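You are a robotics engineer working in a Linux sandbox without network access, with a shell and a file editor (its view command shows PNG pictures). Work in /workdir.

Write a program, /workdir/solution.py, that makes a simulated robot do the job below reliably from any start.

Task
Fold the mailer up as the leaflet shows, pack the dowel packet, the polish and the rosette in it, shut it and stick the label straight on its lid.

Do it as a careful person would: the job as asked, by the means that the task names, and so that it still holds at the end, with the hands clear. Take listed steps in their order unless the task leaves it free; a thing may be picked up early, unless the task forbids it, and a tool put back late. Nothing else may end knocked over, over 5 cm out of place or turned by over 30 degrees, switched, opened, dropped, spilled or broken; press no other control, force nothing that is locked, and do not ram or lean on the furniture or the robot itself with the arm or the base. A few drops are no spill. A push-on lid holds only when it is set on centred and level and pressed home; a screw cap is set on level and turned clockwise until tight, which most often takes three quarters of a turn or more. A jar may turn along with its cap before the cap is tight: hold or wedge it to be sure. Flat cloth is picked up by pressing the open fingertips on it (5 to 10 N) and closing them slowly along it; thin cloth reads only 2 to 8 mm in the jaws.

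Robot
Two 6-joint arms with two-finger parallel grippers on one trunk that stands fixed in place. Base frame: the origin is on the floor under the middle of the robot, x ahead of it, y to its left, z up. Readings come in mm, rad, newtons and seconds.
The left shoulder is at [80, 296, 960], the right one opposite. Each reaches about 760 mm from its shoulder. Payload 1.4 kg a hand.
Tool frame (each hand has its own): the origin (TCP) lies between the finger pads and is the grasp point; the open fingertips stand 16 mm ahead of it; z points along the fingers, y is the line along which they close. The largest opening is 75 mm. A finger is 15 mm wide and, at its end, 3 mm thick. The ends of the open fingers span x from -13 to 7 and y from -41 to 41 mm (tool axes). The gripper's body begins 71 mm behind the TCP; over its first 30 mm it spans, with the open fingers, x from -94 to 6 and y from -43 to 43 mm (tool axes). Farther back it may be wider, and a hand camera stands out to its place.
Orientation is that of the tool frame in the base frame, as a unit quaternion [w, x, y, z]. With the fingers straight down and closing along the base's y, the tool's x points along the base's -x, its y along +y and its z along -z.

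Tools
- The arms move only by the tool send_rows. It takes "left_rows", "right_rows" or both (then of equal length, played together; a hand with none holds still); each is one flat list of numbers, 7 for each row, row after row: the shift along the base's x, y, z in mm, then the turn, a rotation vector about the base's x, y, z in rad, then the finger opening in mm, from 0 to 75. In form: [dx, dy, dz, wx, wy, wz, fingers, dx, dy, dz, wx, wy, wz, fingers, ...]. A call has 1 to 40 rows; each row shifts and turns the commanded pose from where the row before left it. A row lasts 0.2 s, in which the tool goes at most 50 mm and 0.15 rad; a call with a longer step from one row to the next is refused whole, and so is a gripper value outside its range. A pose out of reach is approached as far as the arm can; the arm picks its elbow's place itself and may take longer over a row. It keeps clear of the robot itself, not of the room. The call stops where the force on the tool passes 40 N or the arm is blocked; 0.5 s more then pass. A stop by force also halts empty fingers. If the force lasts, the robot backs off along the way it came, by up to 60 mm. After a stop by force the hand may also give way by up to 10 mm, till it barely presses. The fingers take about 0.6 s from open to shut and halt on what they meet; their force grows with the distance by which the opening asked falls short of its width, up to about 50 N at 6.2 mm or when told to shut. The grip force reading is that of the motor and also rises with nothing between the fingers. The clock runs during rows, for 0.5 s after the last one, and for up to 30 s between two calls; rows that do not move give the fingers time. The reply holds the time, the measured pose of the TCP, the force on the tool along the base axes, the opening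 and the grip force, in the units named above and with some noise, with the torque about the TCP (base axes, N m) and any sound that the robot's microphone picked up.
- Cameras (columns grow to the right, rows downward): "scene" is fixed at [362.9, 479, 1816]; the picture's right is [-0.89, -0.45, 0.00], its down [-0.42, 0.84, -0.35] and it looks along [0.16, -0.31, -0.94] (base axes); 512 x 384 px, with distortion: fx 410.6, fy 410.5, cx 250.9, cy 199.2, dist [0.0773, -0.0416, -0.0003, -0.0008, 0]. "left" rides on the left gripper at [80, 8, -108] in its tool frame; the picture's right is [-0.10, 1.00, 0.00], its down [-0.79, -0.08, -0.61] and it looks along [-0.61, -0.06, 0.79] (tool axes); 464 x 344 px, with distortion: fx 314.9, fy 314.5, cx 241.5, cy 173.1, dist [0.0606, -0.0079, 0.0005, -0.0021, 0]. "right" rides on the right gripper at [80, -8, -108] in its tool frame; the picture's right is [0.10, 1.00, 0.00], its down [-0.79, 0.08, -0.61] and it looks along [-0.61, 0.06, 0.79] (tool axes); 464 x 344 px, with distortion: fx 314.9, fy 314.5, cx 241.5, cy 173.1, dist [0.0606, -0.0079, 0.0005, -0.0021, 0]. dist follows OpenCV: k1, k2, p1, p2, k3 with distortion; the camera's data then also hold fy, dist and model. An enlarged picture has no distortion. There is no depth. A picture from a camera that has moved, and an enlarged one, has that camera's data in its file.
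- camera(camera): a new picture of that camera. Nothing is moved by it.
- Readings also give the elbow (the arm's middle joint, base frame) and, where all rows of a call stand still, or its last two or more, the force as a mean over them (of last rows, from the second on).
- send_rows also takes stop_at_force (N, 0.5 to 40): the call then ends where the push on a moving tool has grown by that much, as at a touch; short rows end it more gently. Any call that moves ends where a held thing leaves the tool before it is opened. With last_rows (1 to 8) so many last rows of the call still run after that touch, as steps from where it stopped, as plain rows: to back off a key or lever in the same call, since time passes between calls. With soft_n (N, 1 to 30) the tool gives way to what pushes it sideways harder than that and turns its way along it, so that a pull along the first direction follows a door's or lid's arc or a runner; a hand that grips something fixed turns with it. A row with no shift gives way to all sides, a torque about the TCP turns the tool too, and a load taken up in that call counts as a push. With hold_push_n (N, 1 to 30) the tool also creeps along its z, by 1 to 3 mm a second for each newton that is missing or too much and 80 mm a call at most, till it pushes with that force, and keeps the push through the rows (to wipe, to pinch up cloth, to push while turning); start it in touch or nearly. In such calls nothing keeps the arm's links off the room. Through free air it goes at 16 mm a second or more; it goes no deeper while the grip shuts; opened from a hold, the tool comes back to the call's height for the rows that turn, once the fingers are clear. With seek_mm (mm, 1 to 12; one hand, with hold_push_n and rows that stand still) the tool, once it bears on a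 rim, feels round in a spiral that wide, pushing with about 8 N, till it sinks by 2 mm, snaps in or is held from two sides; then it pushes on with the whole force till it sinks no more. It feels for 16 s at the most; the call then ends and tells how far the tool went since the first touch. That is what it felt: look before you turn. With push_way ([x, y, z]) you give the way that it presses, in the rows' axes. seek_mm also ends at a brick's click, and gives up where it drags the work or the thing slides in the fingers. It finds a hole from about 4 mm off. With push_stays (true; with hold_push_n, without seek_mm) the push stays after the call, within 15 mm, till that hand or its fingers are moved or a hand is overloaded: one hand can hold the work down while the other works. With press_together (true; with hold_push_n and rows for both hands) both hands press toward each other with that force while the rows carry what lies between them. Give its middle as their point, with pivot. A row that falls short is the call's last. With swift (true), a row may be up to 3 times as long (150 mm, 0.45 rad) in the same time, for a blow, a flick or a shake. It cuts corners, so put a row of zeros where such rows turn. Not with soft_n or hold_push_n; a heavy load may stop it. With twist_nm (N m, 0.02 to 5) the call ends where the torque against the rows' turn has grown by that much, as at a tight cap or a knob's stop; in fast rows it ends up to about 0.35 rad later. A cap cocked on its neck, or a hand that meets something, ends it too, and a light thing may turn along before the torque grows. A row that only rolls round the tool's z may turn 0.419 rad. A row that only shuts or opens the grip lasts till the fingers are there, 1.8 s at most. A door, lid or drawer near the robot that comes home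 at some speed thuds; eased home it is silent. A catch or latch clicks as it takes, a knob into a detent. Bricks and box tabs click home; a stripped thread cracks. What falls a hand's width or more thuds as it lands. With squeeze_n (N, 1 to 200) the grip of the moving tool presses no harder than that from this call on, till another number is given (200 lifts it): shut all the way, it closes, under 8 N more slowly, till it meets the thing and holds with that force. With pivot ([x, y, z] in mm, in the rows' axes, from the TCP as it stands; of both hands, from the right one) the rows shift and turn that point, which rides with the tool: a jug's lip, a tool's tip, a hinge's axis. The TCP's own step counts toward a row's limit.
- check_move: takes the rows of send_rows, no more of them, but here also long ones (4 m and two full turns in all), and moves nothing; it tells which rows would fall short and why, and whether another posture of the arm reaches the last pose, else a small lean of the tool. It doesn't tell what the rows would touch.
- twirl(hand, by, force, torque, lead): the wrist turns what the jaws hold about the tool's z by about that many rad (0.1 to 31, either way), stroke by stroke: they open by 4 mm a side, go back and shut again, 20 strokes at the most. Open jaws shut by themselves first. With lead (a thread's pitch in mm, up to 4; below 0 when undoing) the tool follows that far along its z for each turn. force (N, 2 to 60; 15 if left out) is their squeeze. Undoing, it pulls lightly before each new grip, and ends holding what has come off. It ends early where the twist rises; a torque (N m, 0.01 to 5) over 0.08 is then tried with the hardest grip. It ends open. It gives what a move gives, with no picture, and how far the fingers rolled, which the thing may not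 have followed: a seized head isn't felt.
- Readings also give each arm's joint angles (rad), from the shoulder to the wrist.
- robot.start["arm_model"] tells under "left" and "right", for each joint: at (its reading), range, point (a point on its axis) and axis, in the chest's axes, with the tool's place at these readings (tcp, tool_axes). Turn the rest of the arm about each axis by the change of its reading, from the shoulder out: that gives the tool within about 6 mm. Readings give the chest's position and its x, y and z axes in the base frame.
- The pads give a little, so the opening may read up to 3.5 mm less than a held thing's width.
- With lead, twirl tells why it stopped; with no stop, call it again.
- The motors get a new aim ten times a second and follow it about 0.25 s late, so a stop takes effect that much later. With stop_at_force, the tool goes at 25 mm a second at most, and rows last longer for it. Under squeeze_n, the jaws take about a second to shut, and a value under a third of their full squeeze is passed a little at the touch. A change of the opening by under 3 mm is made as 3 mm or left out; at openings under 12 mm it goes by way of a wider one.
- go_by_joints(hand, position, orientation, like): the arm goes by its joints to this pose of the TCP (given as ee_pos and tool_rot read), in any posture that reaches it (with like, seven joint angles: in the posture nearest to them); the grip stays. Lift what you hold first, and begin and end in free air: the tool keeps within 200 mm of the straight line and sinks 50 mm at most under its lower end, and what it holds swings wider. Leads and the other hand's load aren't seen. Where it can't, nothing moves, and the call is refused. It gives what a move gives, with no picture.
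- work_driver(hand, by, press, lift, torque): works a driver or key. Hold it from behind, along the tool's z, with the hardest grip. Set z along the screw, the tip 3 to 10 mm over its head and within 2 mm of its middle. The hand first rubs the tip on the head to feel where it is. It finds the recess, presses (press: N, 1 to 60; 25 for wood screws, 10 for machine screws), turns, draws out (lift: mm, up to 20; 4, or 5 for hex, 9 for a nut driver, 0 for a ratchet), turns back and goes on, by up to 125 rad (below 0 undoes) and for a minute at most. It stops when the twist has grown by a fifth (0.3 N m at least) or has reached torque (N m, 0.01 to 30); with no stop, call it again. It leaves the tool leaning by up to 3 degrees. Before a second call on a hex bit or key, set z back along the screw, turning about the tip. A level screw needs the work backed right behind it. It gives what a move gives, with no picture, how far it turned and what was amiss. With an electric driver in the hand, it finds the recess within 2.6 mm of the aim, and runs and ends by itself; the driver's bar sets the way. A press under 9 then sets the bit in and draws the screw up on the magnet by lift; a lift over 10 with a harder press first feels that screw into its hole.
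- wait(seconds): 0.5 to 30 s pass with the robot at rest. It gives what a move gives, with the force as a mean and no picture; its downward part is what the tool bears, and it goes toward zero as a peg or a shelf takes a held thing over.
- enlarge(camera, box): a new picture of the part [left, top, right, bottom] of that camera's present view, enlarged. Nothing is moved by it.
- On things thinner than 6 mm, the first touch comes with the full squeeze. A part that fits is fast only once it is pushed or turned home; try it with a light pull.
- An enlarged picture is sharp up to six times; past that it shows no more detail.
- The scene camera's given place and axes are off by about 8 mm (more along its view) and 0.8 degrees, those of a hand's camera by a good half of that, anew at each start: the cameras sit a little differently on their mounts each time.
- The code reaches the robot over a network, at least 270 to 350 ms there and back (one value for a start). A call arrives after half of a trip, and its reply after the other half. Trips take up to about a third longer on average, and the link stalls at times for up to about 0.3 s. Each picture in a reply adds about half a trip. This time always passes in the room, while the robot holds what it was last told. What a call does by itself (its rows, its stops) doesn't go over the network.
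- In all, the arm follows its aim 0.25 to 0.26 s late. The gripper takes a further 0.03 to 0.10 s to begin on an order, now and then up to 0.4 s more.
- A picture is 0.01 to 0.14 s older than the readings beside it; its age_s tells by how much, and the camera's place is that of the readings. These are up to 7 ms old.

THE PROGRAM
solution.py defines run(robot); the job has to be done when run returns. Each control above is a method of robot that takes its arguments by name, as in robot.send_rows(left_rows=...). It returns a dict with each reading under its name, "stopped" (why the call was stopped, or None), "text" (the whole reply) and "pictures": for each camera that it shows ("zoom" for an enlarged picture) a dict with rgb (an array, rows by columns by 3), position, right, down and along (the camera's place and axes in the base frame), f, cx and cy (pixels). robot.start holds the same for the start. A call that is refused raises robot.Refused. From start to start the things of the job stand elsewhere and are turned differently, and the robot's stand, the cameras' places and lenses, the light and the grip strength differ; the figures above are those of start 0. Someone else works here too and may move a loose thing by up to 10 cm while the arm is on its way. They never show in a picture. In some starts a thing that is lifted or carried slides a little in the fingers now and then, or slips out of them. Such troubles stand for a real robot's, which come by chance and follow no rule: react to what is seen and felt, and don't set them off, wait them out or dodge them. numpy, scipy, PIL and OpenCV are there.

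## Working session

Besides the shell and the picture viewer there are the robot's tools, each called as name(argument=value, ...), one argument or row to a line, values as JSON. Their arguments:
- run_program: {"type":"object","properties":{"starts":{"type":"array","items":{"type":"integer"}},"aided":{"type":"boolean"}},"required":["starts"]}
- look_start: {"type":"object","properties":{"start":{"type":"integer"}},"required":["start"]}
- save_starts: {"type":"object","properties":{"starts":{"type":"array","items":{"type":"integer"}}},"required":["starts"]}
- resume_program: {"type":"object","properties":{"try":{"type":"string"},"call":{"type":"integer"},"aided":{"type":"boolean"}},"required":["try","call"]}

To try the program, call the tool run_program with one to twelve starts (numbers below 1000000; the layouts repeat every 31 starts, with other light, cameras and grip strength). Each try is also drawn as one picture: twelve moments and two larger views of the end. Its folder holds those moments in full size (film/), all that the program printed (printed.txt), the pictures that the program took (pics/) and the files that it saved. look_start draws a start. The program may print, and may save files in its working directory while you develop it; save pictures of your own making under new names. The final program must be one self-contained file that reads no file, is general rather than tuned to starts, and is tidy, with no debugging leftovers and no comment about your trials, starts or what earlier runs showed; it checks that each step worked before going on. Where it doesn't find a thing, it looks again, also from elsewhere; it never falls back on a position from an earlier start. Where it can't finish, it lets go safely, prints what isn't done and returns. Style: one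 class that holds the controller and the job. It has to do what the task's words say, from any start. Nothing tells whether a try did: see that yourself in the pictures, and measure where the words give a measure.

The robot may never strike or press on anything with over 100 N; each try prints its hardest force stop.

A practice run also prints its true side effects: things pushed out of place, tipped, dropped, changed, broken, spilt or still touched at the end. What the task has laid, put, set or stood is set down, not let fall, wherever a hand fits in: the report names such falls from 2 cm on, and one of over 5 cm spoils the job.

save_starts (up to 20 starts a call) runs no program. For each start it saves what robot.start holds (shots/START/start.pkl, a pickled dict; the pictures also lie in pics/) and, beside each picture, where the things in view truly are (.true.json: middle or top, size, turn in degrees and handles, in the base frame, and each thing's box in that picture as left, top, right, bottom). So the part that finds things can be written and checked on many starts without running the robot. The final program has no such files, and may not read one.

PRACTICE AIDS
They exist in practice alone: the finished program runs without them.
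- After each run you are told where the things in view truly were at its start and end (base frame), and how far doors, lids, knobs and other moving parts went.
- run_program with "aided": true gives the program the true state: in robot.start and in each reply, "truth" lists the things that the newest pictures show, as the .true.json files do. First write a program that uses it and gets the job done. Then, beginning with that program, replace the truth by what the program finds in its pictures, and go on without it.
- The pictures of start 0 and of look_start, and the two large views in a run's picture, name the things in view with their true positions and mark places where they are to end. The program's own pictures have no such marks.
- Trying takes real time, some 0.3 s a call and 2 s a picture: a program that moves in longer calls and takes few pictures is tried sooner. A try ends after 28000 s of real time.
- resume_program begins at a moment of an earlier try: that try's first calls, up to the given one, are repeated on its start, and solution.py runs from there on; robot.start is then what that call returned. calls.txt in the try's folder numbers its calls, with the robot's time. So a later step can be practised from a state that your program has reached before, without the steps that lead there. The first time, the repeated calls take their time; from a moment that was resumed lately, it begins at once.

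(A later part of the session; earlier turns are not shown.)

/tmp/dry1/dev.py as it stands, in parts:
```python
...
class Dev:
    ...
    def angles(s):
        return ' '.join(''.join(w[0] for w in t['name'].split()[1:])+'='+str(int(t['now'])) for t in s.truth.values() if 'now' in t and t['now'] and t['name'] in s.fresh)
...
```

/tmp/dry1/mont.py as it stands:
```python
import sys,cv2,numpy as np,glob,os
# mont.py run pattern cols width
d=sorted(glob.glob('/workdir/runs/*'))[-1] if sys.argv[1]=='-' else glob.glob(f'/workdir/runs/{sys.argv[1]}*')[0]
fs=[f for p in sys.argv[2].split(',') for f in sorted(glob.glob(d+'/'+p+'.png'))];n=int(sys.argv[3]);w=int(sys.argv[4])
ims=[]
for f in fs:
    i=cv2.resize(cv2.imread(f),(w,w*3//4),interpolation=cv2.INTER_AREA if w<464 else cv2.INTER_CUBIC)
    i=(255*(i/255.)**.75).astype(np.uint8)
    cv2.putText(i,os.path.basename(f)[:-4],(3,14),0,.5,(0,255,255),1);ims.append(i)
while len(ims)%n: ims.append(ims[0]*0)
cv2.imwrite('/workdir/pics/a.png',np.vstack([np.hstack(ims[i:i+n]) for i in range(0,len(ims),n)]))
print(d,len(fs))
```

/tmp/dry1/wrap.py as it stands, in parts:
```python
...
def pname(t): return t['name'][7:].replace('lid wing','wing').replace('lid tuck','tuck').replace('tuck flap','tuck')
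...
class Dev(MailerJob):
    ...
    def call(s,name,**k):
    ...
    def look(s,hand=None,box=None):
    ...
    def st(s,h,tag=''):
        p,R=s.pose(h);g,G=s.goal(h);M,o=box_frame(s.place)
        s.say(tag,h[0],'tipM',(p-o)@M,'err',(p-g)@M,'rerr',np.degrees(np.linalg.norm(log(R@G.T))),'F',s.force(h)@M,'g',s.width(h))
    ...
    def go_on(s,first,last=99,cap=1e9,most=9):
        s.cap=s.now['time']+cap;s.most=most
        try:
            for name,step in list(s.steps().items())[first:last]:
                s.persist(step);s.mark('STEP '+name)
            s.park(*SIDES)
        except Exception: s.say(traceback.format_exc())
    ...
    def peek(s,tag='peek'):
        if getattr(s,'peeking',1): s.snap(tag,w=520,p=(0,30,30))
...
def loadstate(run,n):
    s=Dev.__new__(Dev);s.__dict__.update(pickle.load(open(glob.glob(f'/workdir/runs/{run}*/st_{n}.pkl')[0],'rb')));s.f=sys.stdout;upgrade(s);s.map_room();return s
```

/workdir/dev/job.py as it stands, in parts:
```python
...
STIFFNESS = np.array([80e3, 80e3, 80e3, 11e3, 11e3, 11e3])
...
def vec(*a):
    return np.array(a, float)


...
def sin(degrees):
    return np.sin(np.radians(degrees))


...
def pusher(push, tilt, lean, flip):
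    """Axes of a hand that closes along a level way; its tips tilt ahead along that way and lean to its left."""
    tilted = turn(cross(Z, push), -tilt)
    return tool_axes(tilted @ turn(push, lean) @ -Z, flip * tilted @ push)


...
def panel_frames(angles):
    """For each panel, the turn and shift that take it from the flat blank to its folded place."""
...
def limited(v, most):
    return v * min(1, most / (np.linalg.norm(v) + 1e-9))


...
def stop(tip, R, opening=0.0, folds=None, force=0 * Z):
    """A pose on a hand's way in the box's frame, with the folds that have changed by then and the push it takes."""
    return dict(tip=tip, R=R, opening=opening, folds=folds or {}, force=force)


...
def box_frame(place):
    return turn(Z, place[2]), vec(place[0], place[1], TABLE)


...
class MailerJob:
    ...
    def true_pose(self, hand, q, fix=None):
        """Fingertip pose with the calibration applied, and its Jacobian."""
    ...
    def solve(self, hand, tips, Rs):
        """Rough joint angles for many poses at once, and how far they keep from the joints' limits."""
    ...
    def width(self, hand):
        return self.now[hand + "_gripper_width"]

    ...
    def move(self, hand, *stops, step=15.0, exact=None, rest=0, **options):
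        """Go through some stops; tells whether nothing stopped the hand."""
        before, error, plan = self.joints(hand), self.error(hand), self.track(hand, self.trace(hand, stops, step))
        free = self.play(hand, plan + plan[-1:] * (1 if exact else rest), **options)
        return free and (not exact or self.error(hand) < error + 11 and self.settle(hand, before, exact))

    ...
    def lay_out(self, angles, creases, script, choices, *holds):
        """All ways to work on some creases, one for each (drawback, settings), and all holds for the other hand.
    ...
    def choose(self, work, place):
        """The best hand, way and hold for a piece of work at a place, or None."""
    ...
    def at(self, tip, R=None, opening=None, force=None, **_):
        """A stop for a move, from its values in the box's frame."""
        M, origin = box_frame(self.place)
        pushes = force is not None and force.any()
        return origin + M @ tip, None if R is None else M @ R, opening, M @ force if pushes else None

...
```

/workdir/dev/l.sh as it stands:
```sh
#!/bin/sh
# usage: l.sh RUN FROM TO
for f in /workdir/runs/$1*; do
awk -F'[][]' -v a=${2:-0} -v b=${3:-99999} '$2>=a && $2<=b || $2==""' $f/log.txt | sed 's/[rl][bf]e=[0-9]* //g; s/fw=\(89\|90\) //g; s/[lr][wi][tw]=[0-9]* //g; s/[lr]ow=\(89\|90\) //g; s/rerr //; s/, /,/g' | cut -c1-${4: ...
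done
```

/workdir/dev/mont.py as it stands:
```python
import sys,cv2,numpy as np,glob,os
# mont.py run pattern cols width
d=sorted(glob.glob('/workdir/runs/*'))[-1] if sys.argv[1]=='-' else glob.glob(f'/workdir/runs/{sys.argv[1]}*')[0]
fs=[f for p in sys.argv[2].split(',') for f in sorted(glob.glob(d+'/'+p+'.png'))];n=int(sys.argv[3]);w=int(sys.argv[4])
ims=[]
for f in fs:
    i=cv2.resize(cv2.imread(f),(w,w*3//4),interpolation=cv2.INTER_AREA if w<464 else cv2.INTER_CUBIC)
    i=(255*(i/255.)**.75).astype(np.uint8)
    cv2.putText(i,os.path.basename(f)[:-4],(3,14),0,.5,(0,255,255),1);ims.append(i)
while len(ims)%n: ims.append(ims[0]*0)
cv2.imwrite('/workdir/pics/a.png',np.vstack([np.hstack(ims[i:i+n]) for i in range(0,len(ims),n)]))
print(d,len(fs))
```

```bash
cd /workdir/dev/planar; ls -la; cat pw.py; cat opt.py opt3.py; kill 14207
```

```text
total 68
drwxr-xr-x 2 agent agent 4096 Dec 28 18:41 .
drwxr-xr-x 5 agent agent 4096 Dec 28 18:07 ..
-rw-r--r-- 1 agent agent 2649 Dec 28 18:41 a.txt
-rw-r--r-- 1 agent agent 2651 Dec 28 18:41 h.txt
-rw-r--r-- 1 agent agent 2390 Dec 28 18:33 opt.py
-rw-r--r-- 1 agent agent 1779 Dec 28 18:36 opt2.py
-rw-r--r-- 1 agent agent 1816 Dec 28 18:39 opt3.py
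-rw-r--r-- 1 agent agent 4605 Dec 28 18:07 ps.py
-rw-r--r-- 1 agent agent 5380 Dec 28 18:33 pw.py
-rw-r--r-- 1 agent agent  576 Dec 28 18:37 x2_1.npy
-rw-r--r-- 1 agent agent  576 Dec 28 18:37 x2_2.npy
-rw-r--r-- 1 agent agent  576 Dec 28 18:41 x3_b.npy
-rw-r--r-- 1 agent agent  576 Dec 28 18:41 x3_r.npy
-rw-r--r-- 1 agent agent  576 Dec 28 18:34 x_a.npy
-rw-r--r-- 1 agent agent  576 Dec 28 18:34 x_h.npy
"""planar model of the tuck-in op; vectors are y+iz"""
import numpy as np,time
R=np.radians;D=np.degrees;f4=np.float32;c8=np.complex64
L,T=99.4,47.7;H0=51.6+54.5j
def E(a): return np.exp(1j*R(a))
def scen(n,seed,err=1.,l0=(5,28),t0=(50,70),W=(.9,2.)):
    g=np.random.default_rng(seed);s={}
    s['l']=g.uniform(*l0,n);s['t']=g.uniform(*t0,n);s['lb']=s['l']+g.normal(0,2.5*err,n);s['tb']=s['t']+g.normal(0,4*err,n)
    s['Pl']=g.uniform(125,205,n);s['Pt']=s['Pl']*.95*g.uniform(.9,1.1,n);s['Cy']=g.uniform(2,6,n);s['Cz']=g.uniform(2,5,n)
    s['cal']=err*(g.normal(0,2.5,n)+1j*g.normal(0,3.2,n));s['rerr']=g.normal(0,1.5*err,n);s['mu']=g.uniform(.5,.8,n);s['mut']=g.uniform(.35,.65,n)
    s['W']=g.uniform(*W,n);s['dF']=.6*(g.normal(0,1,(30,n))+1j*g.normal(0,1,(30,n)));s['dw']=g.normal(0,1,n)
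    return s
def tile(s,k): return {a:np.tile(v,k) for a,v in s.items()}
def mom(a,mx,r0,P):
    rest=np.maximum(f4(.655)*(mx-f4(R(15.3))),r0);span=rest*f4(.527)+f4(R(15.3))
    return P*np.clip((a-rest)/span,-1,1)
def simulate(way,s,gain=.7,held=False,show=None,M=170):
    """way: list of dict(tip complex, op, tilt, F complex) of arrays"""
    n=len(s['l']);F_=lambda v:np.asarray(v,f4)+np.zeros(n,f4);C_=lambda v:np.asarray(v,c8)+np.zeros(n,c8)
    lr,tr=F_(R(s['l'])),F_(R(s['t']));lm,tm=lr.copy(),tr.copy()
    Pl,Pt,Cy,Cz,mu,mut,W=(F_(s[k]) for k in('Pl','Pt','Cy','Cz','mu','mut','W'));cal=C_(s['cal'])
    # q: hinge y,z, box angle, lid angle, tuck direction, hand y,z
    p=C_(way[0]['tip']+cal);q=np.array([F_(51.6),F_(54.5),F_(0),lr,lr+tr,p.real,p.imag]);v=np.zeros_like(q)
    k=f4(4);mob=np.array([.02,.02,.03/65**2,.03/85**2,.04/40**2,.04,.04],f4)[:,None]
    cmd=p.copy();tilt=F_(R(way[0]['tilt']));op=F_(way[0]['op']+s['dw']);extra=np.zeros(n,c8);sl=np.zeros((4,n),f4);last=None
    margin=np.full(n,np.nan,f4);tip=np.zeros(n,f4);rerr=F_(R(s['rerr']));ex=lambda a:np.cos(a)+1j*np.sin(a);r1e=np.zeros(n,f4)
    cr=lambda a,b:a.real*b.imag-a.imag*b.real
    for j,w in enumerate(way[1:]):
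        F=w['F']+extra+s['dF'][j];new=C_(w['tip']+cal+Cy*F.real+1j*Cz*F.imag)
        c0,ti0,op0,ti1,op1=cmd,tilt,op,F_(R(w['tilt'])),F_(w['op']+s['dw'])
        for i in range(M):
            if i<=.6*M+1:
                u=f4(min(1,i/(.6*M)));cmd=c0+(new-c0)*u;tilt=ti0+(ti1-ti0)*u;op=op0+(op1-op0)*u;cl=ex(tilt+rerr)
            H=q[0]+1j*q[1];eb,nl,nt=ex(q[2]),ex(q[3]),ex(q[4]);A=H+f4(L)*1j*nl;p=q[5]+1j*q[6];h=op/2*cl
            a=(p-h-A)*nt.conj();b=(p+h-A)*nl.conj()
            n1=k*np.maximum(1.5-a.real,0)*((a.imag>0)&(a.imag<T)&(a.real>-3));n2=k*np.maximum(1.5-b.real,0)*((b.imag<0)&(b.real>-3))
            f0,f1=H+eb*c8(-104.7-54.5j),H+eb*c8(1.5-54.5j)
            m0,m1=k*np.maximum(-f0.imag,0),k*np.maximum(-f1.imag,0)
            cur=np.array([a.imag,b.imag,f0.real,f1.real])
            if last is not None:
                lim=np.array([mu*n1,mu*n2,mut*m0,mut*m1]);sl=np.clip(sl+k*(cur-last),-lim,lim)
            last=cur
            F1=nt*(-n1+1j*sl[0]);F2=nl*(-n2+1j*sl[1]);G0=-sl[2]+1j*m0;G1=-sl[3]+1j*m1
            c=(A-p)*cl.conj();n3=k*np.maximum(np.abs(c.real)-op/2+1.5,0)*((c.imag>0)&(np.abs(c.real)<op/2+3));F3=-np.sign(c.real)*n3*cl
            l,t=q[3]-q[2],q[4]-q[3];lm,tm=np.maximum(lm,l),np.maximum(tm,t);Ml,Mt=mom(l,lm,lr,Pl),mom(t,tm,tr,Pt)
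            Ft=F1+F2+F3;G=Ft+G0+G1-1j*W
            Q=np.array([G.real,G.imag,cr(f0-H,G0)+cr(f1-H,G1)+48*W+Ml,cr(A-H,F1+F3)+cr(p+h-H,F2)-Ml+Mt,cr(p-h-A,F1)-Mt,
                        (cmd.real-q[5])/Cy-Ft.real,(cmd.imag-q[6])/Cz-Ft.imag])
            if held: Q[:3]=0
            v=f4(.8)*v+mob*Q;q=q+v
            if j>=len(way)-5:
                e=(A+f4(T)*1j*nt-H)*eb.conj();hit=np.isnan(margin)&(e.imag<0);margin[hit]=(e.real+100.2)[hit]
        lag=w['tip']+cal-p;e=extra+gain*(lag.real/(Cy+.3)+1j*lag.imag/(Cz+.3));extra=e*np.minimum(1,3/np.abs(e))
        tip=np.maximum(tip,np.abs(D(q[2])))
        if show is not None:
            P=lambda x:'/'.join(f'{v:.0f}' for v in np.percentile(x,[5,50,95]));P1=lambda x:f'{np.median(x):.1f}'
            print(j+1,'op',P(op),'l',P(D(l)),'t',P(D(t)),'yb',P(q[0]-51.6),'tip',P(D(q[2])),'r1',P(a.imag),'r2',P(-b.imag),'n',P1(n1),P1(n2),'F',P1(Ft.real),P1(Ft.imag),'ff',P1(np.real(w['F'])),P1(np.imag(w['F'])),'lag',P(lag.real),P(lag.imag))
    return dict(margin=margin,tm=D(tm),yb=q[0]-51.6,tip=tip,l=D(l),r1=a.imag)
def summary(o):
    ok=(o['margin']>.5)&(o['l']>64)
    return f"in {ok.mean():.2f} never {np.isnan(o['margin']).mean():.2f} out {(o['margin']<=.5).mean():.2f} tmax {np.percentile(o['tm'],[5,50,90,97]).round()} >128 {(o['tm']>128).mean():.2f} tipped {(o['tip']>6).mean():.2f} yb {np.percentile(o['yb'],[5,95]).round()}"
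def mark(l,t,r,tilt,slack=0,F=0):
    A=H0+L*1j*E(l);pad=A+E(l+t)*(1.5+1j*r);cl=E(tilt)
    op=np.minimum((((A-pad)*E(-l)).real+1.5)/(cl*E(-l)).real+slack,73)
    return dict(tip=pad+op/2*cl,op=op,tilt=tilt,F=F)
if __name__=='__main__':
    s=scen(300,0);l0,t0=s['lb'],s['tb']
    m=[mark(l0,t0,24,-5,8),mark(l0+8,t0+4,26,-5,3,-1.5j),mark(36,82,32,0,0,-.5-2.3j),mark(43,100,34,5,0,-2.3j),mark(50,112,35,10,0,-2.3j),mark(57,115,35,15,0,-2.3j),mark(63,115,35,20,0,-2.3j),mark(70,113,33,25,0,-2.3j)]
    m.insert(0,{**m[0],'tip':m[0]['tip']+15j})
    t=time.time();o=simulate(m,s,show=1);print(summary(o),time.time()-t)
    o=simulate(m,s,M=500);print(summary(o))
    o=simulate(m,s,held=True);print('held',summary(o))
from pw import *
import sys
def cma(f,x0,sig,gens,lam=40,seed=0,show=None):
    g=np.random.default_rng(seed);n=len(x0);mu=lam//2;w=np.log(mu+.5)-np.log(np.arange(1,mu+1));w/=w.sum();me=1/(w@w)
    cc=(4+me/n)/(n+4+2*me/n);cs=(me+2)/(n+me+5);c1=2/((n+1.3)**2+me);cm=min(1-c1,2*(me-2+1/me)/((n+2)**2+me));ds=1+cs
    m=np.zeros(n);C=np.eye(n);pc=ps=np.zeros(n);st=1.;chi=np.sqrt(n)*(1-1/(4*n))
    for it in range(gens):
        ev,B=np.linalg.eigh(C);d=np.sqrt(ev);z=g.normal(size=(lam,n));y=(z*d)@B.T
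        fit=f(x0+sig*(m+st*y),it);k=np.argsort(fit)[:mu];yw=w@y[k];m=m+st*yw
        ps=(1-cs)*ps+np.sqrt(cs*(2-cs)*me)*(B@(w@z[k]));pc=(1-cc)*pc+np.sqrt(cc*(2-cc)*me)*yw
        C=(1-c1-cm)*C+c1*np.outer(pc,pc)+cm*(y[k].T*w)@y[k];st*=np.exp(cs/ds*(np.linalg.norm(ps)/chi-1))
        if it%20==0: print(it,round(np.median(fit),3),round(st,2),flush=True)
    return x0+sig*m
def cost(o):
    mg=np.nan_to_num(o['margin'],nan=-12)
    return np.clip((3-mg)/5,0,1)+np.clip((3-mg)/60,0,1)+1.5*np.clip((o['tm']-122)/12,0,2)+np.clip((o['tip']-3)/10,0,1)+np.abs(o['yb'])/150+np.clip((66-o['l'])/6,0,1)+np.clip((o['l']-78)/15,0,1)
# l,t,r,tilt,slack,Fy,Fz
X0=np.array([(0,0,28,-5,4,0,0),(8,4,30,-5,0,0,-1.5),(38,82,34,0,-3,0,-2.3),(45,100,36,5,-6,0,-2.5),(51,112,36,10,-8,0,-2.5),(57,115,36,15,-8,0,-2.5),(63,115,36,20,-8,0,-2.5),(70,113,34,25,-8,0,-2.5)],float)
def way(x,s,lim):
    x=x.reshape(8,7,-1);m=[]
    for i,(l,t,r,tilt,slack,Fy,Fz) in enumerate(x):
        if i<2: l,t=l+s['lb'],t+s['tb']
        m.append(mark(l,t,r,np.clip(tilt,*lim),slack,(Fy+1j*Fz)*(i>0)))
    return [{**m[0],'tip':m[0]['tip']+18j}]+m
if __name__=='__main__':
    lim=eval(sys.argv[1]);held=int(sys.argv[2]);n=80
    sig=np.tile([2.5,4,3,5,3,.4,.4],8)
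    def f(X,it):
        s=tile(scen(n,it),len(X));o=simulate(way(np.repeat(X,n,0).T,s,lim),s,held=held);x=X.reshape(-1,8,7)
        reg=(((np.diff(x[:,2:],2,axis=1)/sig[:7])**2).mean((1,2))*.01+(((X-X0.ravel())/sig)**2).mean(1)*.004+(np.maximum(x[:,:,2]-40,0)**2).sum(1)*.01)
        return cost(o).reshape(len(X),n).mean(1)+reg
    x=cma(f,X0.ravel(),sig,int(sys.argv[3]))
    np.set_printoptions(suppress=True,linewidth=150);print(x.reshape(8,7).round(1));np.save(f'x_{sys.argv[4]}.npy',x)
    s=scen(600,999);o=simulate(way(x[:,None],s,lim),s,held=held,show=1);print(summary(o))
    print('slow',summary(simulate(way(x[:,None],s,lim),s,held=held,M=500)))
from opt import *
# l (offset from its base), t, r, tilt, slack, Fy, Fz
X0=np.array([(0,5,34,-10,11,0,0),(0,14,36,-10,6,-.3,-1.2),(0,12,36,-10,0,-.3,-2.3),(0,92,36,-10,-5,.3,-2.6),(1,110,35,-3,-4,.5,-2.5),(-2,122,35,8,-5,.3,-2),(63,121,35,22,-7,0,-2),(69,115,35,30,-8,0,-2)],float)
def way(x,s,lims,more=0):
    x=x.reshape(8,7,-1);m=[];lim=lims[np.arange(len(s['l']))%len(lims)].T
    seat=np.maximum(40,s['lb']+10)
    for i,(l,t,r,tilt,slack,Fy,Fz) in enumerate(x):
        if i<3: l,t=l*(i>0)+s['lb']+(seat-s['lb'])*(0,.4,.85)[i],t*(i>0)+s['tb']
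        elif i<5: l=l+seat
        elif i<6: l=l+(seat+63)/2
        m.append(mark(l,t+more*(i>3),r,np.clip(tilt,*lim),slack,(Fy+1j*Fz)*(i>0)))
    return [{**m[0],'tip':m[0]['tip']+18j}]+m
def sc(n,seed,**k): return scen(n,seed,**{'l0':L0,'t0':(58,72),**k})
if __name__=='__main__':
    L0=eval(sys.argv[2]);LIMS=np.array(eval(sys.argv[3]),float)
    n=80;sig=np.tile([2.5,4,2.5,4,2.5,.35,.35],8)
    def f(X,it):
        s=tile(sc(n,it),len(X));o=simulate(way(np.repeat(X,n,0).T,s,LIMS),s);x=X.reshape(-1,8,7)
        reg=(((np.diff(x[:,:,2:],2,axis=1)/sig[2:7])**2).mean((1,2))*.008+(((X-X0.ravel())/sig)**2).mean(1)*.003+(np.maximum(x[:,:,2]-39,0)**2).sum(1)*.01)
        return cost(o).reshape(len(X),n).mean(1)+reg
    x=cma(f,X0.ravel(),sig*.8,260,seed=1)
    np.set_printoptions(suppress=True,linewidth=150);print(x.reshape(8,7).round(1));np.save(f'x3_{sys.argv[1]}.npy',x)
    s=sc(600,999);o=simulate(way(x[:,None],s,LIMS),s,show=1);print(summary(o))
    for lim in np.array([(-20,35),(-10,30),(0,25),(-10,15)]): print(lim,summary(simulate(way(x[:,None],s,lim[None]),s,M=300)))
    for k in (dict(l0=(4,25)),dict(l0=(34,44)),dict(err=1.6),dict(W=(.7,.9)),dict(t0=(48,58))):
        s=sc(600,5,**k);print(k,summary(simulate(way(x[:,None],s,LIMS),s,M=300)))bash: kill: (14207) - No such process
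```

```bash
cd /workdir/dev; cat planar/a.txt | tail -22; cat build.sh r.sh ed.py; sed -n 1,120p src/50_plan.py
```

```text
 [ -0.8 120.8  38.1   2.2  -3.8   0.3  -3. ]
 [  3.5 117.4  37.8  15.3  -7.5   0.4  -2.7]
 [ 68.7 109.6  38.2  29.6  -8.7   0.4  -2.4]
 [ 68.9  94.3  37.6  47.6  -3.5   0.2  -1.7]]
1 op 53/60/69 l 35/39/44 t 59/66/74 yb 0/0/0 tip -0/-0/-0 r1 28/36/43 r2 15/28/42 n 0.0 0.0 F 0.0 -0.0 ff 0.0 0.0 lag -3/0/4 -4/-0/3
2 op 44/53/64 l 38/44/51 t 58/64/71 yb -3/-0/0 tip -0/0/0 r1 31/35/39 r2 9/23/39 n 0.0 0.4 F -0.4 -0.1 ff -0.7 -1.1 lag -3/0/4 -0/3/7
3 op 41/49/60 l 40/47/54 t 58/65/71 yb -5/-0/0 tip -0/0/0 r1 28/33/37 r2 7/21/37 n 0.0 0.5 F -0.4 -0.2 ff -0.8 -1.8 lag -3/0/5 -0/3/7
4 op 56/64/73 l 43/51/59 t 76/87/96 yb -2/1/5 tip -1/-0/-0 r1 29/34/38 r2 41/52/62 n 2.0 1.4 F 1.7 -2.2 ff 0.1 -2.7 lag 1/6/11 -6/-2/1
5 op 42/46/53 l 44/51/60 t 106/115/121 yb -1/2/8 tip -1/-0/-0 r1 29/33/37 r2 38/48/58 n 4.4 4.0 F 1.5 -2.5 ff 0.3 -3.0 lag -3/0/5 -4/-1/2
6 op 40/42/46 l 55/61/68 t 106/116/122 yb -2/2/9 tip -1/-0/0 r1 28/33/37 r2 36/44/51 n 4.5 5.6 F 0.9 -2.8 ff 0.4 -2.7 lag -6/-3/1 -6/-2/1
7 op 39/40/42 l 66/71/78 t 97/113/120 yb -2/1/8 tip -0/0/0 r1 28/32/36 r2 30/39/44 n 4.1 5.9 F 0.1 -2.6 ff 0.4 -2.4 lag -8/-5/-0 -4/-1/2
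8 op 45/47/48 l 67/72/78 t 74/85/98 yb -3/2/9 tip -0/0/0 r1 29/33/37 r2 21/28/36 n 1.5 0.5 F 0.4 -1.4 ff 0.2 -1.7 lag -4/1/5 -3/1/5
in 0.95 never 0.00 out 0.04 tmax [108. 117. 122. 124.] >128 0.00 tipped 0.00 yb [-3.  9.]
[-20  35] in 0.95 never 0.00 out 0.05 tmax [107. 117. 122. 125.] >128 0.00 tipped 0.01 yb [-4. 10.]
[-10  30] in 0.95 never 0.00 out 0.05 tmax [107. 117. 122. 125.] >128 0.00 tipped 0.01 yb [-3. 10.]
[ 0 25] in 0.58 never 0.01 out 0.41 tmax [ 90. 108. 117. 120.] >128 0.00 tipped 0.07 yb [-0. 17.]
[-10  15] in 0.72 never 0.00 out 0.28 tmax [106. 117. 122. 124.] >128 0.00 tipped 0.01 yb [-0. 13.]
{'l0': (4, 25)} in 0.72 never 0.24 out 0.03 tmax [ 65. 115. 121. 123.] >128 0.00 tipped 0.05 yb [-29.   7.]
{'l0': (34, 44)} in 0.95 never 0.00 out 0.05 tmax [107. 117. 122. 124.] >128 0.00 tipped 0.01 yb [-3. 11.]
{'err': 1.6} in 0.81 never 0.01 out 0.16 tmax [ 96. 116. 122. 124.] >128 0.00 tipped 0.01 yb [-4. 14.]
{'W': (0.7, 0.9)} in 0.92 never 0.00 out 0.08 tmax [105. 117. 122. 124.] >128 0.00 tipped 0.02 yb [-5. 12.]
{'t0': (48, 58)} in 0.65 never 0.01 out 0.35 tmax [ 72. 112. 120. 123.] >128 0.00 tipped 0.02 yb [-1. 27.]
#!/bin/sh
cat /workdir/dev/src/*.py > /workdir/dev/job.py
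#!/bin/sh
cd /workdir/dev; PYTHONPATH=$PYTHONPATH:/workdir/dev exec python3 "$@"
import re
def sub(f,a,b,n=1):
    p='/workdir/dev/src/'+f if not f.startswith('/') else f;s=open(p).read()
    assert s.count(a)>=1,('missing',f,a[:60])
    assert n==0 or s.count(a)==n,('count',s.count(a),a[:60])
    open(p,'w').write(s.replace(a,b))
def fn(f,name,new):
    """replace a whole method/function (with decorators) by new text"""
    p='/workdir/dev/src/'+f;s=open(p).read()
    m=re.search(r'^( *)(@staticmethod\n *)?def '+name+r'\(',s,re.M);assert m,name
    ind=m.group(1);rest=s[m.end():]
    e=re.search(r'\n+(?='+(ind+r'(def |@|# -)' if ind else r'\S')+')',rest)
    end=m.end()+(e.start() if e else len(rest.rstrip('\n')))
    if not new.strip(): s=s[:m.start()].rstrip('\n')+s[end:]
    else: s=s[:m.start()]+new.strip('\n')+s[end:]
    open(p,'w').write(s)
def add(f,new):
    p='/workdir/dev/src/'+f;s=open(p).read() if __import__('os').path.exists(p) else ''
    open(p,'w').write(s.rstrip('\n')+('\n\n' if s else '\n')+new.strip('\n')+'\n')

    # ---------------------------------------------------------------- planning

    def lay_out(self, angles, creases, script, choices, *holds):
        """All ways to work on some creases, one for each (drawback, settings), and all holds for the other hand.

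        Ways in which the fingers come near card that these creases do not carry count as worse."""
        ways = [script(*settings) for _, *settings in choices]
        cards = [card_points({**angles, **s["folds"]}) for s in ways[0]]
        work = {key: np.array([[s[key] for s in way] for way in ways], float) for key in ("tip", "R", "opening", "force")}
        gap, carried = np.full(len(ways), 7.0), np.any([RIDES[name] for name in creases], 0)[SOURCE]
        for i, card in enumerate(cards):
            card = cKDTree(card[~carried & (card[:, 2] > 2 * CARD)])
            gap = np.minimum(gap, finger_gap(card, *(work[key][:, i] for key in ("tip", "R", "opening"))))
        return dict(work, settings=choices, ways=ways, cards=[cKDTree(card) for card in cards], hands=list(SIDES), gap=gap,
                    cost=[choice[0] for choice in choices] + (7 - gap) ** 2, holds=holds and self.clear_of(holds, cards))

    @staticmethod
    def presses(areas, count=12000):
        """Ways to press on one of some areas, each given by its x and y limits and its drawback; and their level."""
        rng = np.random.default_rng(1)
        opening = rng.choice((0.0, 36.0, 62.0), count)
        angles = rng.uniform((0, -58, -180), (360, 58, 180), (count, 3))
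        angles[opening > 0, 2] = 0
        Rs = Rotation.from_euler("ZYZ", angles, degrees=True).as_matrix() @ DOWN
        area, half = np.array(areas, float)[rng.integers(len(areas), size=count)], np.abs(Rs[:, :2, 1].T * opening / 2).T
        low, high = np.sort(area[:, :4].reshape(-1, 2, 2)).transpose(2, 0, 1) + [half, -half]
        tips = np.c_[low + rng.random((count, 2)) * (high - low), CARD + sole(Rs)]
        holds = dict(tip=np.stack([tips, tips + 10 * Z - 35 * Rs[..., 2]], 1), R=np.stack([Rs, Rs], 1),
                     opening=np.c_[opening, opening], cost=np.abs(angles[:, 1]) / 15 + area[:, 4] + 2 * (opening == 0))
        return {key: value[(high >= low).all(1)] for key, value in holds.items()}, 9

    @staticmethod
    def clamps(sides=(), front=False, lid=None):
        """Ways to hold finished walls, or a lid with this frame by an edge, between the jaws; and their level."""
        if lid:
            found = [(lid[0] @ vec(s * 66, y, CARD / 2) + lid[1], -85 * R[:, 2], R, abs(slope - 35) / 10 + (165 - y) / 10)
                     for s, y, slope, flip in product((1, -1), (145, 155, 165), range(15, 60, 10), (1, -1))
                     for R in [lid[0] @ tool_axes(vec(-s * cos(slope), -sin(slope), 0), flip * Z)] if R[2, 0] > 0 or y < 150]
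        else:
            spots = [(vec(SIDES[side] * 89.7, y, 42), X) for side, y in product(sides, range(-30, 13, 6))]
            spots += [(vec(s * x, -51.6, 42), Y) for x in range(22, 65, 7) for s in (1, -1) if front]
            found = [(tip + up * Z, (28 - up) * Z - 40 * R[:, 2] * [1, 1, 0] if front else 25 * (Z - R[:, 2]), R, abs(lean) / 20 + up)
                     for (tip, across), up, lean, flip in product(spots, (0, 4) if front else (0,), range(-60, 61, 5), (1, -1))
                     for R in [pusher(across, 0, lean, flip)]]
        tips, backs, Rs, costs = (np.array(part) for part in zip(*found))
        return dict(tip=np.stack([tips, tips + backs], 1), R=np.stack([Rs, Rs], 1), opening=np.full((len(tips), 2), CLAMP),
                    cost=costs), 300 if lid else 60

    @staticmethod
    def clear_of(kinds, cards):
        """Those of some kinds of holds that keep clear of the card as it moves, and of all of it above their level."""
        swept, clear = cKDTree(np.unique(np.concatenate(cards).round(), axis=0)), []
        moving = [card[np.abs(card - cards[0]).max(1) > 1] for card in cards]
        for holds, level in kinds:
            local = HAND[:, :3] + np.multiply.outer(holds["opening"][:, 0] / 2, HAND[:, 3])[..., None] * Y
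            balls = holds["tip"][:, :, None] + (local @ holds["R"][:, 0].transpose(0, 2, 1))[:, None]
            gap = swept.query(balls, distance_upper_bound=80)[0] - CARD / 2 + TOUCH[:len(HAND)] - HAND[:, 4]
            avoided = cKDTree(np.concatenate(moving + [cards[0][cards[0][:, 2] > level]]))
            fingers = avoided.query(balls[:, :, :22], distance_upper_bound=40)[0] - HAND[:22, 4]
            k = np.flatnonzero((gap.min((1, 2)) > 4) & (fingers.min((1, 2)) > 5))[:700]
            if holds["opening"][0, 0] == CLAMP:
                k = k[finger_gap(cKDTree(cards[0]), holds["tip"][k, 0], holds["R"][k, 0], CLAMP) > 5]
            clear.append({key: value[k] for key, value in holds.items()})
        return dict({key: np.concatenate([holds[key] for holds in clear]) for key in clear[0]}, cards=[swept, swept])

    def rate(self, hand, options, place):
        """The options that this hand can do at a place: their numbers, their room to spare and the arm's balls."""
        M, origin = box_frame(place)
        q, slack = self.solve(hand, origin + options["tip"] @ M.T, M @ options["R"])
        k = np.flatnonzero(slack.min(1) > 0.07)
        balls = self.balls(hand, q[k], options["opening"][k])
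        spare = 80 * slack[k].min(1)
        for i, card in enumerate(options["cards"]):
            spare = np.minimum(spare, self.gaps(balls[:, i], card, place, touch=TOUCH).min(1))
        return k[spare > 3], spare[spare > 3], balls[spare > 3]

    def choose(self, work, place):
        """The best hand, way and hold for a piece of work at a place, or None."""
        holds, best, (M, origin) = work["holds"], dict(score=-np.inf), box_frame(place)
        for hand in work["hands"]:
            k, spare, balls = self.rate(hand, work, place)
            if len(k) and holds:
                j, free, others = self.rate(OTHER[hand], holds, place)
                free = np.minimum(free, origin[0] + holds["tip"][j, 0] @ M[0] - self.edge - 5)
                if not len(j):
                    continue
                first = np.argsort(holds["cost"][j] - np.minimum(free, 15))[:300]
                j, free, others = j[first], free[first], others[first]
            merits = np.minimum(spare, 15) - work["cost"][k]
            for i in np.argsort(-merits)[:12]:
                plan = dict(settings=work["settings"][k[i]], hand=hand, way=work["ways"][k[i]], score=merits[i])
                if merits[i] <= best["score"]:
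                    break
                if not holds:
                    best = plan
                    continue
                path, radii = balls[i].reshape(-1, 3), np.tile(RADII, len(balls[i]))
                apart = (cdist(others[:, 0].reshape(-1, 3), path) - radii).min(1).reshape(len(j), -1)
                apart = np.minimum((apart - RADII).min(1) - 6, free)
                pressed = holds["opening"][j, 0] != CLAMP
                press = pressed * needed_press(holds["tip"][j, 0], work["tip"][k[i]], work["force"][k[i]])
                scores = merits[i] + np.minimum(apart, 15) - 15 - holds["cost"][j] - np.maximum(press - 9, 0)
                scores[(apart < 3) | (press > 24)] = -np.inf
                for n in np.argsort(-scores)[:8]:
                    if scores[n] <= best["score"]:
                        break
                    hold = [stop(tip, holds["R"][j[n], 0], holds["opening"][j[n], 0]) for tip in holds["tip"][j[n]]]
                    force = pressed[n] * np.clip(1.7 * press[n], 15, 22)
                    sunk = self.sunk(OTHER[hand], origin + M @ hold[0]["tip"], M @ hold[0]["R"], force)
                    if ((np.minimum(self.clearance(sunk), (cdist(sunk, path) - radii).min(1)) - RADII)[22:UPPER_ARM] > 0).all():
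                        best = dict(plan, hold=hold, press=force, score=scores[n])
        return best if "way" in best else None

    def sunk(self, hand, tip, R, force):
        """The balls of an arm as it is commanded in order to press down: the robot keeps these clear of itself."""
        q = self.solve(hand, tip, R)[0]
        return self.balls(hand, q - force * self.true_pose(hand, q)[2][2] / STIFFNESS, 0.0)

    def handles(self):
```

```bash
cd /workdir/dev; cat > exp3.py <<'EOF'
from wrap import *
class Exp(Dev):
    def enter_work(self, angles):
        upright = 90 - angles["back wall"]
        lid, tuck = angles["lid"] - upright, angles["tuck"]
        seat = max(40, lid + 10)
        marks = [(lid, tuck, 35, -12, 8, 0), (0.6 * lid + 0.4 * seat - 6, tuck + 12, 38, -14, 5, 1.4),
                 (0.15 * lid + 0.85 * seat + 2, tuck - 5, 37, -9, 1, 1.8), (seat - 4, 86, 36, -5, -1, 2),
                 (seat + 3, 104, 37, -3, 1, 2.1), (seat / 2 + 31, 110, 37, 7, 0, 2.2), (59, 110, 37, 15, 0, 2.2),
                 (66, 110, 37, 22, 0, 2.2), (72, 109, 37, 27, 0, 2.2), (78, 100, 40, 18, None, 2.8), (84, 95, 32, 8, None, 3.2),(91,90,28,0,None,4)]

        def script(tilts, lean, flip):
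            way = []
            for *folds, reach, tilt, slack, push in marks:
                folds = {"lid": folds[0] + upright, "tuck": folds[1]}
                frames, R = panel_frames({**angles, **folds}), pusher(Y, np.clip(tilt, *tilts), lean, flip)
                (top, on_top), (front, on_front), closing = frames["lid"], frames["tuck"], flip * R[:, 1]
                if slack is None:
                    opening = reach + 30 - tilt
                    tip = top @ vec(0, 204 - reach, 0) + on_top - opening / 2 * closing
                else:
                    pad = front @ vec(0, 204 + reach, 0) + on_front
                    opening = min((on_top - pad) @ top[:, 2] / (closing @ top[:, 2]) + slack, 73)
                    tip = pad + opening / 2 * closing
                way.append(stop(tip - 7 * abs(sin(lean)) * R[:, 2], R, opening, folds, -push * Z))
            above = [stop(way[0]["tip"] + height * Z, pusher(Y, tilt, lean, flip), way[0]["opening"])
                     for height, tilt in ((45, 10), (18, 0))]
            return above + way + [stop(tip + 50 * Z, R, opening)]

        choices = [(lean ** 2 / 25 + (30 - tilts[1]) + (tilts[0] + 12) / 3, tilts, lean, flip) for tilts, lean, flip in
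                   product(((-12, 30), (-7, 30), (-3, 30), (-7, 25), (0, 25)), (-20, -10, 0, 10, 20), (1, -1))]
        return self.lay_out(angles, ["lid", "front wall"], script, choices)

    def wedged(self,hand):
        self.look(hand); self.peek('')
        T={pname(t):t['now'] for t in self.truth.values() if t.get('now') is not None}
        return T['lid'],T['tuck']

    def shut(self, hand, way):
        self.move(hand, self.at(**way[1]), step=12, exact=1.5)
        extra,wider,lower=0*Z,0,0*Z
        for i,s in enumerate(way[2:-1]):
            for again in range(3):
                g={**s,'opening':s['opening']+(wider if i<9 else 0),'tip':s['tip']+lower,'force':s['force']+extra}
                free=self.move(hand,self.at(**g),step=12)
                self.st(hand, f"{[round(a) for a in s['folds'].values()]} op {g['opening']:.1f} extra {extra.round(1)} lower {lower.round(1)}")
                lid,tuck=self.wedged(hand)
                lag=g['tip']-self.tip(hand)
                J = box_frame(self.place)[0].T @ self.true_pose(hand, self.aim[hand])[2][:3]
                extra = limited(extra + 0.7 * np.linalg.solve(J / STIFFNESS @ J.T + 0.3 * np.eye(3), lag), 3)
                ok=np.linalg.norm(lag)<(12 if i<11 else 3)
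                if 4<=i<=8:
                    wider=self.width(hand)-s['opening']+(tuck-s['folds']['tuck'])/2.0
                    if i>=5: ok=ok and abs(tuck-s['folds']['tuck'])<4
                if i==8:
                    ok=lid>67
                if ok: break
        self.move(hand,self.at(way[-2]['tip'],force=-6*Z),rest=3);self.st(hand,'pressed');self.peek()
        self.move(hand, self.at(self.tip(hand)), self.at(self.tip(hand) + 6 * Z), step=3);self.st(hand,'eased');self.peek()
        self.move(hand, self.at(self.tip(hand) + 25 * Z), step=4);self.peek()
        self.move(hand, self.at(**way[-1]), self.at(**way[0]))
        self.call('wait',seconds=5);self.peek()
EOF
cat > /workdir/solution.py <<'EOF'
import sys; sys.path.insert(0,'/workdir/dev')
from exp3 import *
def run(robot):
    b=Exp(robot,('083',1087));b.tries.clear();b.now=robot.start;b.tries['fold the tuck']=1
    b.stop_before=('take the label','press the lid home')
    b.go_on(5,6,cap=400,most=1)
EOF
cat > /tmp/x.py <<'EOF'
from exp3 import *
b=loadstate('083',1087);b.__class__=Exp
w=b.enter_work(b.angles);p=b.choose(w,b.place);print(p['hand'],p['settings'],p['score'])
for s in p['way']: print(s['tip'].round(1),round(s['opening'],1),s['folds'])
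EOF
./r.sh /tmp/x.py
```

```text
left (3.0, (-3, 30), 0, -1) 3.7313356173814007
[  0.   25.6 217.1] 35.1 {}
[  0.   25.6 190.1] 35.1 {}
[  0.   25.6 172.1] 35.1 {'lid': np.float64(9.46588501016984), 'tuck': np.float64(47.97042081407268)}
[  0.    9.5 160.3] 40.5 {'lid': np.float64(15.879531006101903), 'tuck': np.float64(59.97042081407268)}
[  0.  -27.2 140.3] 34.6 {'lid': np.float64(37.844882751525475), 'tuck': np.float64(42.97042081407268)}
[  0.  -14.2 115.9] 47.0 {'lid': 36.5, 'tuck': 86}
[ 0.  -9.5 95.5] 55.4 {'lid': 43.5, 'tuck': 104}
[  0.  -13.3  85.7] 51.1 {'lid': 51.5, 'tuck': 110}
[  0.  -17.   76.3] 51.1 {'lid': 59.5, 'tuck': 110}
[  0.  -19.1  67.7] 51.1 {'lid': 66.5, 'tuck': 110}
[  0.  -20.   60.1] 52.3 {'lid': 72.5, 'tuck': 109}
[  0.  -30.5  60.3] 52 {'lid': 78.5, 'tuck': 100}
[  0.  -41.5  59.3] 54 {'lid': 84.5, 'tuck': 95}
[  0.  -48.4  54.8] 58 {'lid': 91.5, 'tuck': 90}
[  0.  -48.4 104.8] 58 {}
```

resume_program(
  try="083_start20",
  call=1087,
  aided=true,
)

```text
start 20: the program ran to its end; ended at 3254 s after 74 calls; force stops 0; side effects: none; picture: runs/084_start20/film.png
truly, at the start (base frame, mm): mailer middle [453.0, 93.0, 741.0], turned -108.0 degrees; dowel packet middle [427.0, -198.0, 750.0], turned 113.0 degrees; mailer inside top [456.0, 92.0, 743.0], turned -108.0 degrees; polish middle [323.0, -365.0, 749.0], turned -75.0 degrees; rosette middle [418.0, -281.0, 749.0], turned 3.0 degrees; label middle [587.0, -159.0, 815.0], turned -59.0 degrees; mailer right front ear middle [346.0, 10.0, 741.0], turned to -0.0 degrees (shut 90.0, open 0.0); mailer front wall middle [378.0, 117.0, 741.0], turned to 0.0 degrees (shut 90.0, open 0.0); mailer right outer wall middle [416.0, -21.0, 741.0], turned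 to -0.0 degrees (shut 90.0, open 0.0); mailer right wall top middle [407.0, -49.0, 741.0], turned to -0.0 degrees (shut 90.0, open 0.0); mailer right inner wall middle [398.0, -77.0, 741.0], turned to 0.0 degrees (shut 90.0, open 0.0); mailer left front ear middle [413.0, 224.0, 741.0], turned to -0.0 degrees (shut 90.0, open 0.0); mailer right back ear middle [492.0, -37.0, 741.0], turned to 0.0 degrees (shut 90.0, open 0.0); mailer back wall middle [527.0, 70.0, 741.0], turned to -0.0 degrees (shut 90.0, open 0.0); mailer left outer wall middle [489.0, 208.0, 741.0], turned to -0.0 degrees (shut 90.0, open 0.0); label feeder middle [624.0, -137.0, 777.0], turned -59.0 degrees
truly, at the end (base frame, mm): mailer middle [389.0, 108.0, 741.0], turned -101.0 degrees; dowel packet middle [427.0, -198.0, 750.0], turned 113.0 degrees; polish middle [323.0, -365.0, 749.0], turned -75.0 degrees; rosette middle [418.0, -281.0, 749.0], turned 3.0 degrees; label middle [587.0, -159.0, 815.0], turned -59.0 degrees; hinge packet middle [455.0, 485.0, 749.0], turned -98.0 degrees; glide packet middle [500.0, 390.0, 750.0], turned -86.0 degrees
truly, parts that move: mailer right front ear turns from 90 (shut) to 0 (open) degrees: -0 at the start, -0 to -0 on the way, -0 at the end; mailer front wall turns from 90 (shut) to 0 (open) degrees: 0 at the start, 0 to 89.9 on the way, 89.2 at the end; mailer right outer wall turns from 90 (shut) to 0 (open) degrees: -0 at the start, -0 to 90.5 on the way, 89.6 at the end; mailer right wall top turns from 90 (shut) to 0 (open) degrees: -0 at the start, -0 to 80.5 on the way, 79.7 at the end; mailer right inner wall turns from 90 (shut) to 0 (open) degrees: 0 at the start, 0 to 100.9 on the way, 99.4 at the end; mailer left front ear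 turns from 90 (shut) to 0 (open) degrees: -0 at the start, -0 to 89.4 on the way, 89.4 at the end; mailer right back ear turns from 90 (shut) to 0 (open) degrees: 0 at the start, 0 to 0 on the way, 0 at the end; mailer back wall turns from 90 (shut) to 0 (open) degrees: -0 at the start, -0 to 91.5 on the way, 91.3 at the end
```

```bash
cd /workdir/dev; ./l.sh 084 1085 1200 200
```

```text
[1087] fold put the tuck in 3.7
[1087] plan left (3.0,(-3,30),0,-1) 3.7
[1090] refine left [0.6,-1.6,0.1] 109.9 140
[1092] [9,48] op 35.1 extra [0. 0. 0.] lower [0. 0. 0.] l tipM [-0.5,25.5,173.2] err [-0.5,-0.1,1.0] 0.4 F [-0.3,-1.7,-1.1] g 34.7
[1094]  bw=89 rw=93 lw=88 l=7 t=49 | in ([407.0,106.0,743.0],-101.0)
[1095] [16,60] op 40.5 extra [ 0.1  0.  -0.3] lower [0. 0. 0.] l tipM [-1.9,8.8,155.2] err [-1.9,-0.8,-5.1] 1.2 F [-0.7,2.0,1.6] g 40.9
[1097]  bw=90 rw=93 lw=88 l=15 t=63 | in ([407.0,106.0,743.0],-101.0)
[1098] [38,43] op 34.6 extra [ 0.2 -0.   0.9] lower [0. 0. 0.] l tipM [-0.5,-22.6,140.8] err [-0.5,4.6,0.5] 1.0 F [1.8,2.6,1.5] g 34.7
[1100]  bw=91 rw=93 lw=88 l=25 t=66 | in ([399.0,107.0,743.0],-101.0)
[1101] [36,86] op 47.0 extra [ 0.3 -0.4  0.9] lower [0. 0. 0.] l tipM [0.1,-22.1,118.2] err [0.1,-7.8,2.3] 1.6 F [-0.6,-2.2,2.7] g 46.8
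[1103]  bw=91 rw=93 lw=88 l=31 t=88 | in ([399.0,107.0,743.0],-101.0)
[1104] [44,104] op 55.4 extra [ 0.4  0.4 -0.1] lower [0. 0. 0.] l tipM [-0.7,-18.2,98.8] err [-0.7,-8.7,3.2] 2.1 F [-0.0,-0.3,4.5] g 55.2
[1106]  bw=91 rw=93 lw=88 l=36 t=106 | in ([399.0,107.0,743.0],-101.0)
[1107] [52,110] op 52.3 extra [ 0.7  1.3 -1.4] lower [0. 0. 0.] l tipM [1.3,-12.6,85.1] err [1.3,0.6,-0.6] 0.2 F [0.0,1.4,3.2] g 51.5
[1109]  bw=91 rw=93 lw=88 l=45 t=116 | in ([399.0,107.0,743.0],-101.0)
[1110] [52,110] op 54.5 extra [ 0.4  1.2 -1. ] lower [0. 0. 0.] l tipM [2.4,-12.7,83.8] err [2.4,0.6,-1.9] 0.2 F [0.5,-1.4,4.6] g 54.6
[1112]  bw=91 rw=93 lw=88 l=45 t=113 | in ([399.0,107.0,743.0],-101.0)
[1113] [60,110] op 56.5 extra [-0.1  0.9 -0.2] lower [0. 0. 0.] l tipM [1.3,-16.1,77.3] err [1.3,0.9,1.0] 0.1 F [0.4,1.4,2.8] g 55.2
[1115]  bw=91 rw=93 lw=88 l=51 t=112 | in ([399.0,107.0,743.0],-101.0)
[1116] [66,110] op 56.4 extra [-0.2  0.9 -0.3] lower [0. 0. 0.] l tipM [1.2,-17.8,69.2] err [1.2,1.3,1.5] 0.2 F [2.1,1.0,1.5] g 55.2
[1118]  bw=91 rw=93 lw=88 l=58 t=112 | in ([399.0,107.0,743.0],-101.0)
[1119] [72,109] op 57.4 extra [-0.3  0.9 -0.6] lower [0. 0. 0.] l tipM [1.1,-17.9,61.9] err [1.1,2.1,1.8] 0.2 F [0.3,-0.5,4.0] g 55.8
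[1121]  bw=91 rw=93 lw=88 l=65 t=109 | in ([399.0,107.0,743.0],-101.0)
[1122] [72,109] op 56.2 extra [-0.4  0.8 -0.8] lower [0. 0. 0.] l tipM [0.2,-18.1,60.9] err [0.2,1.9,0.8] 0.4 F [1.2,-2.2,7.8] g 55.8
[1124]  bw=91 rw=93 lw=88 l=65 t=109 | in ([399.0,107.0,743.0],-101.0)
[1125] [72,109] op 56.2 extra [-0.5  0.5 -0.6] lower [0. 0. 0.] l tipM [0.2,-18.0,60.9] err [0.2,2.0,0.8] 0.4 F [-0.4,-2.4,8.6] g 55.8
[1127]  bw=91 rw=93 lw=88 l=65 t=110 | in ([399.0,107.0,743.0],-101.0)
[1128] [78,100] op 52.0 extra [-0.5  0.2 -0.4] lower [0. 0. 0.] l tipM [0.8,-19.2,65.0] err [0.8,11.3,4.7] 2.3 F [1.0,0.1,3.5] g 50.8
[1130]  bw=91 rw=93 lw=88 l=65 t=111 | in ([399.0,107.0,743.0],-101.0)
[1131] [78,100] op 52.0 extra [-0.6 -0.8 -0.1] lower [0. 0. 0.] l tipM [-3.5,-31.3,57.1] err [-3.5,-0.9,-3.2] 1.2 F [-0.3,1.1,3.1] g 50.5
[1133]  bw=91 rw=93 lw=88 l=78 t=99 | in ([399.0,107.0,743.0],-101.0)
[1134] [84,95] op 54.0 extra [-0.3 -1.2  0.8] lower [0. 0. 0.] l tipM [-5.2,-40.3,57.8] err [-5.2,1.3,-1.5] 1.4 F [-1.1,-0.9,2.2] g 53.6
[1136]  bw=91 rw=93 lw=88 l=80 t=97 | in ([399.0,107.0,743.0],-101.0)
[1137] [92,90] op 58.0 extra [ 0.3 -1.4  1.1] lower [0. 0. 0.] l tipM [-2.6,-46.4,54.7] err [-2.6,1.9,-0.1] 0.9 F [-0.8,0.0,4.1] g 56.7
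[1139]  bw=91 rw=93 lw=88 l=88 t=91 | in ([399.0,107.0,743.0],-101.0)
[1140] [92,90] op 58.0 extra [ 0.7 -1.6  1.1] lower [0. 0. 0.] l tipM [-1.6,-51.8,53.4] err [-1.6,-3.5,-1.3] 0.8 F [-0.4,0.5,3.2] g 56.7
[1142]  bw=91 rw=93 lw=88 l=91 t=88 | in ([399.0,107.0,743.0],-101.0)
[1143] [92,90] op 58.0 extra [ 0.9 -1.4  1.2] lower [0. 0. 0.] l tipM [-0.7,-55.3,51.3] err [-0.7,-6.9,-3.4] 1.6 F [-2.5,0.0,6.3] g 56.7
[1145]  bw=91 rw=93 lw=88 l=91 t=88 | in ([399.0,107.0,743.0],-101.0)
[1146] pressed l tipM [-0.4,-54.0,51.0] err [-0.4,-5.7,-3.7] 1.4 F [-0.9,-0.7,7.5] g 56.4
[1147] peek bw=91 rw=93 lw=88 l=91 t=88 | in ([399.0,107.0,743.0],-101.0)
[1148] eased l tipM [0.8,-54.4,55.1] err [1.2,-0.3,-2.0] 0.5 F [-1.3,-0.2,-1.4] g 56.4
[1149] peek bw=91 rw=93 lw=88 l=91 t=88 | in ([399.0,107.0,743.0],-101.0)
[1151] peek bw=91 rw=93 lw=88 l=91 t=88 | in ([399.0,107.0,743.0],-101.0)
[1154] peek bw=91 rw=93 lw=88 l=91 t=88 | in ([399.0,107.0,743.0],-101.0)
[1155] MARK done t 3231.1
[1158] match 1 64.6 178.1 ['tuck']
[1160] match 2 66.7 372.0 []
[1160] seen [389.6,105.7,-101.4] bw=90 l=95 t=97 lw=86 rw=93 | true rw=93 lw=88 l=91 t=88 (([399.0,107.0,743.0],-101.0),([389.0,108.0,741.0],-101.0)) 4.7
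[1160] MARK put the tuck in t 3243.1
[1160] MARK STEP shut the mailer t 3243.1
```

```bash
cd /workdir/dev; ls /workdir/runs/084_start20 | head -80 | tr '\n' ' '; python3 mont.py 084 'p1102l,p1105l,p1108l,p1114l,p1117l,p1120l,p1106s,p1115s,p1154s' 3 512
```

```text
calls.txt film film.png log.txt p1090l.pic p1090l.png p1093l.pic p1093l.png p1094s.pic p1094s.png p1096l.pic p1096l.png p1097s.pic p1097s.png p1099l.pic p1099l.png p1100s.pic p1100s.png p1102l.pic p1102l.png p1103s.pic p1103s.png p1105l.pic p1105l.png p1106s.pic p1106s.png p1108l.pic p1108l.png p1109s.pic p1109s.png p1111l.pic p1111l.png p1112s.pic p1112s.png p1114l.pic p1114l.png p1115s.pic p1115s.png p1117l.pic p1117l.png p1118s.pic p1118s.png p1120l.pic p1120l.png p1121s.pic p1121s.png p1123l.pic p1123l.png p1124s.pic p1124s.png p1126l.pic p1126l.png p1127s.pic p1127s.png p1129l.pic p1129l.png p1130s.pic p1130s.png p1132l.pic p1132l.png p1133s.pic p1133s.png p1135l.pic p1135l.png p1136s.pic p1136s.png p1138l.pic p1138l.png p1139s.pic p1139s.png p1141l.pic p1141l.png p1142s.pic p1142s.png p1144l.pic p1144l.png p1145s.pic p1145s.png p1147s.pic p1147s.png /workdir/runs/084_start20 9
```

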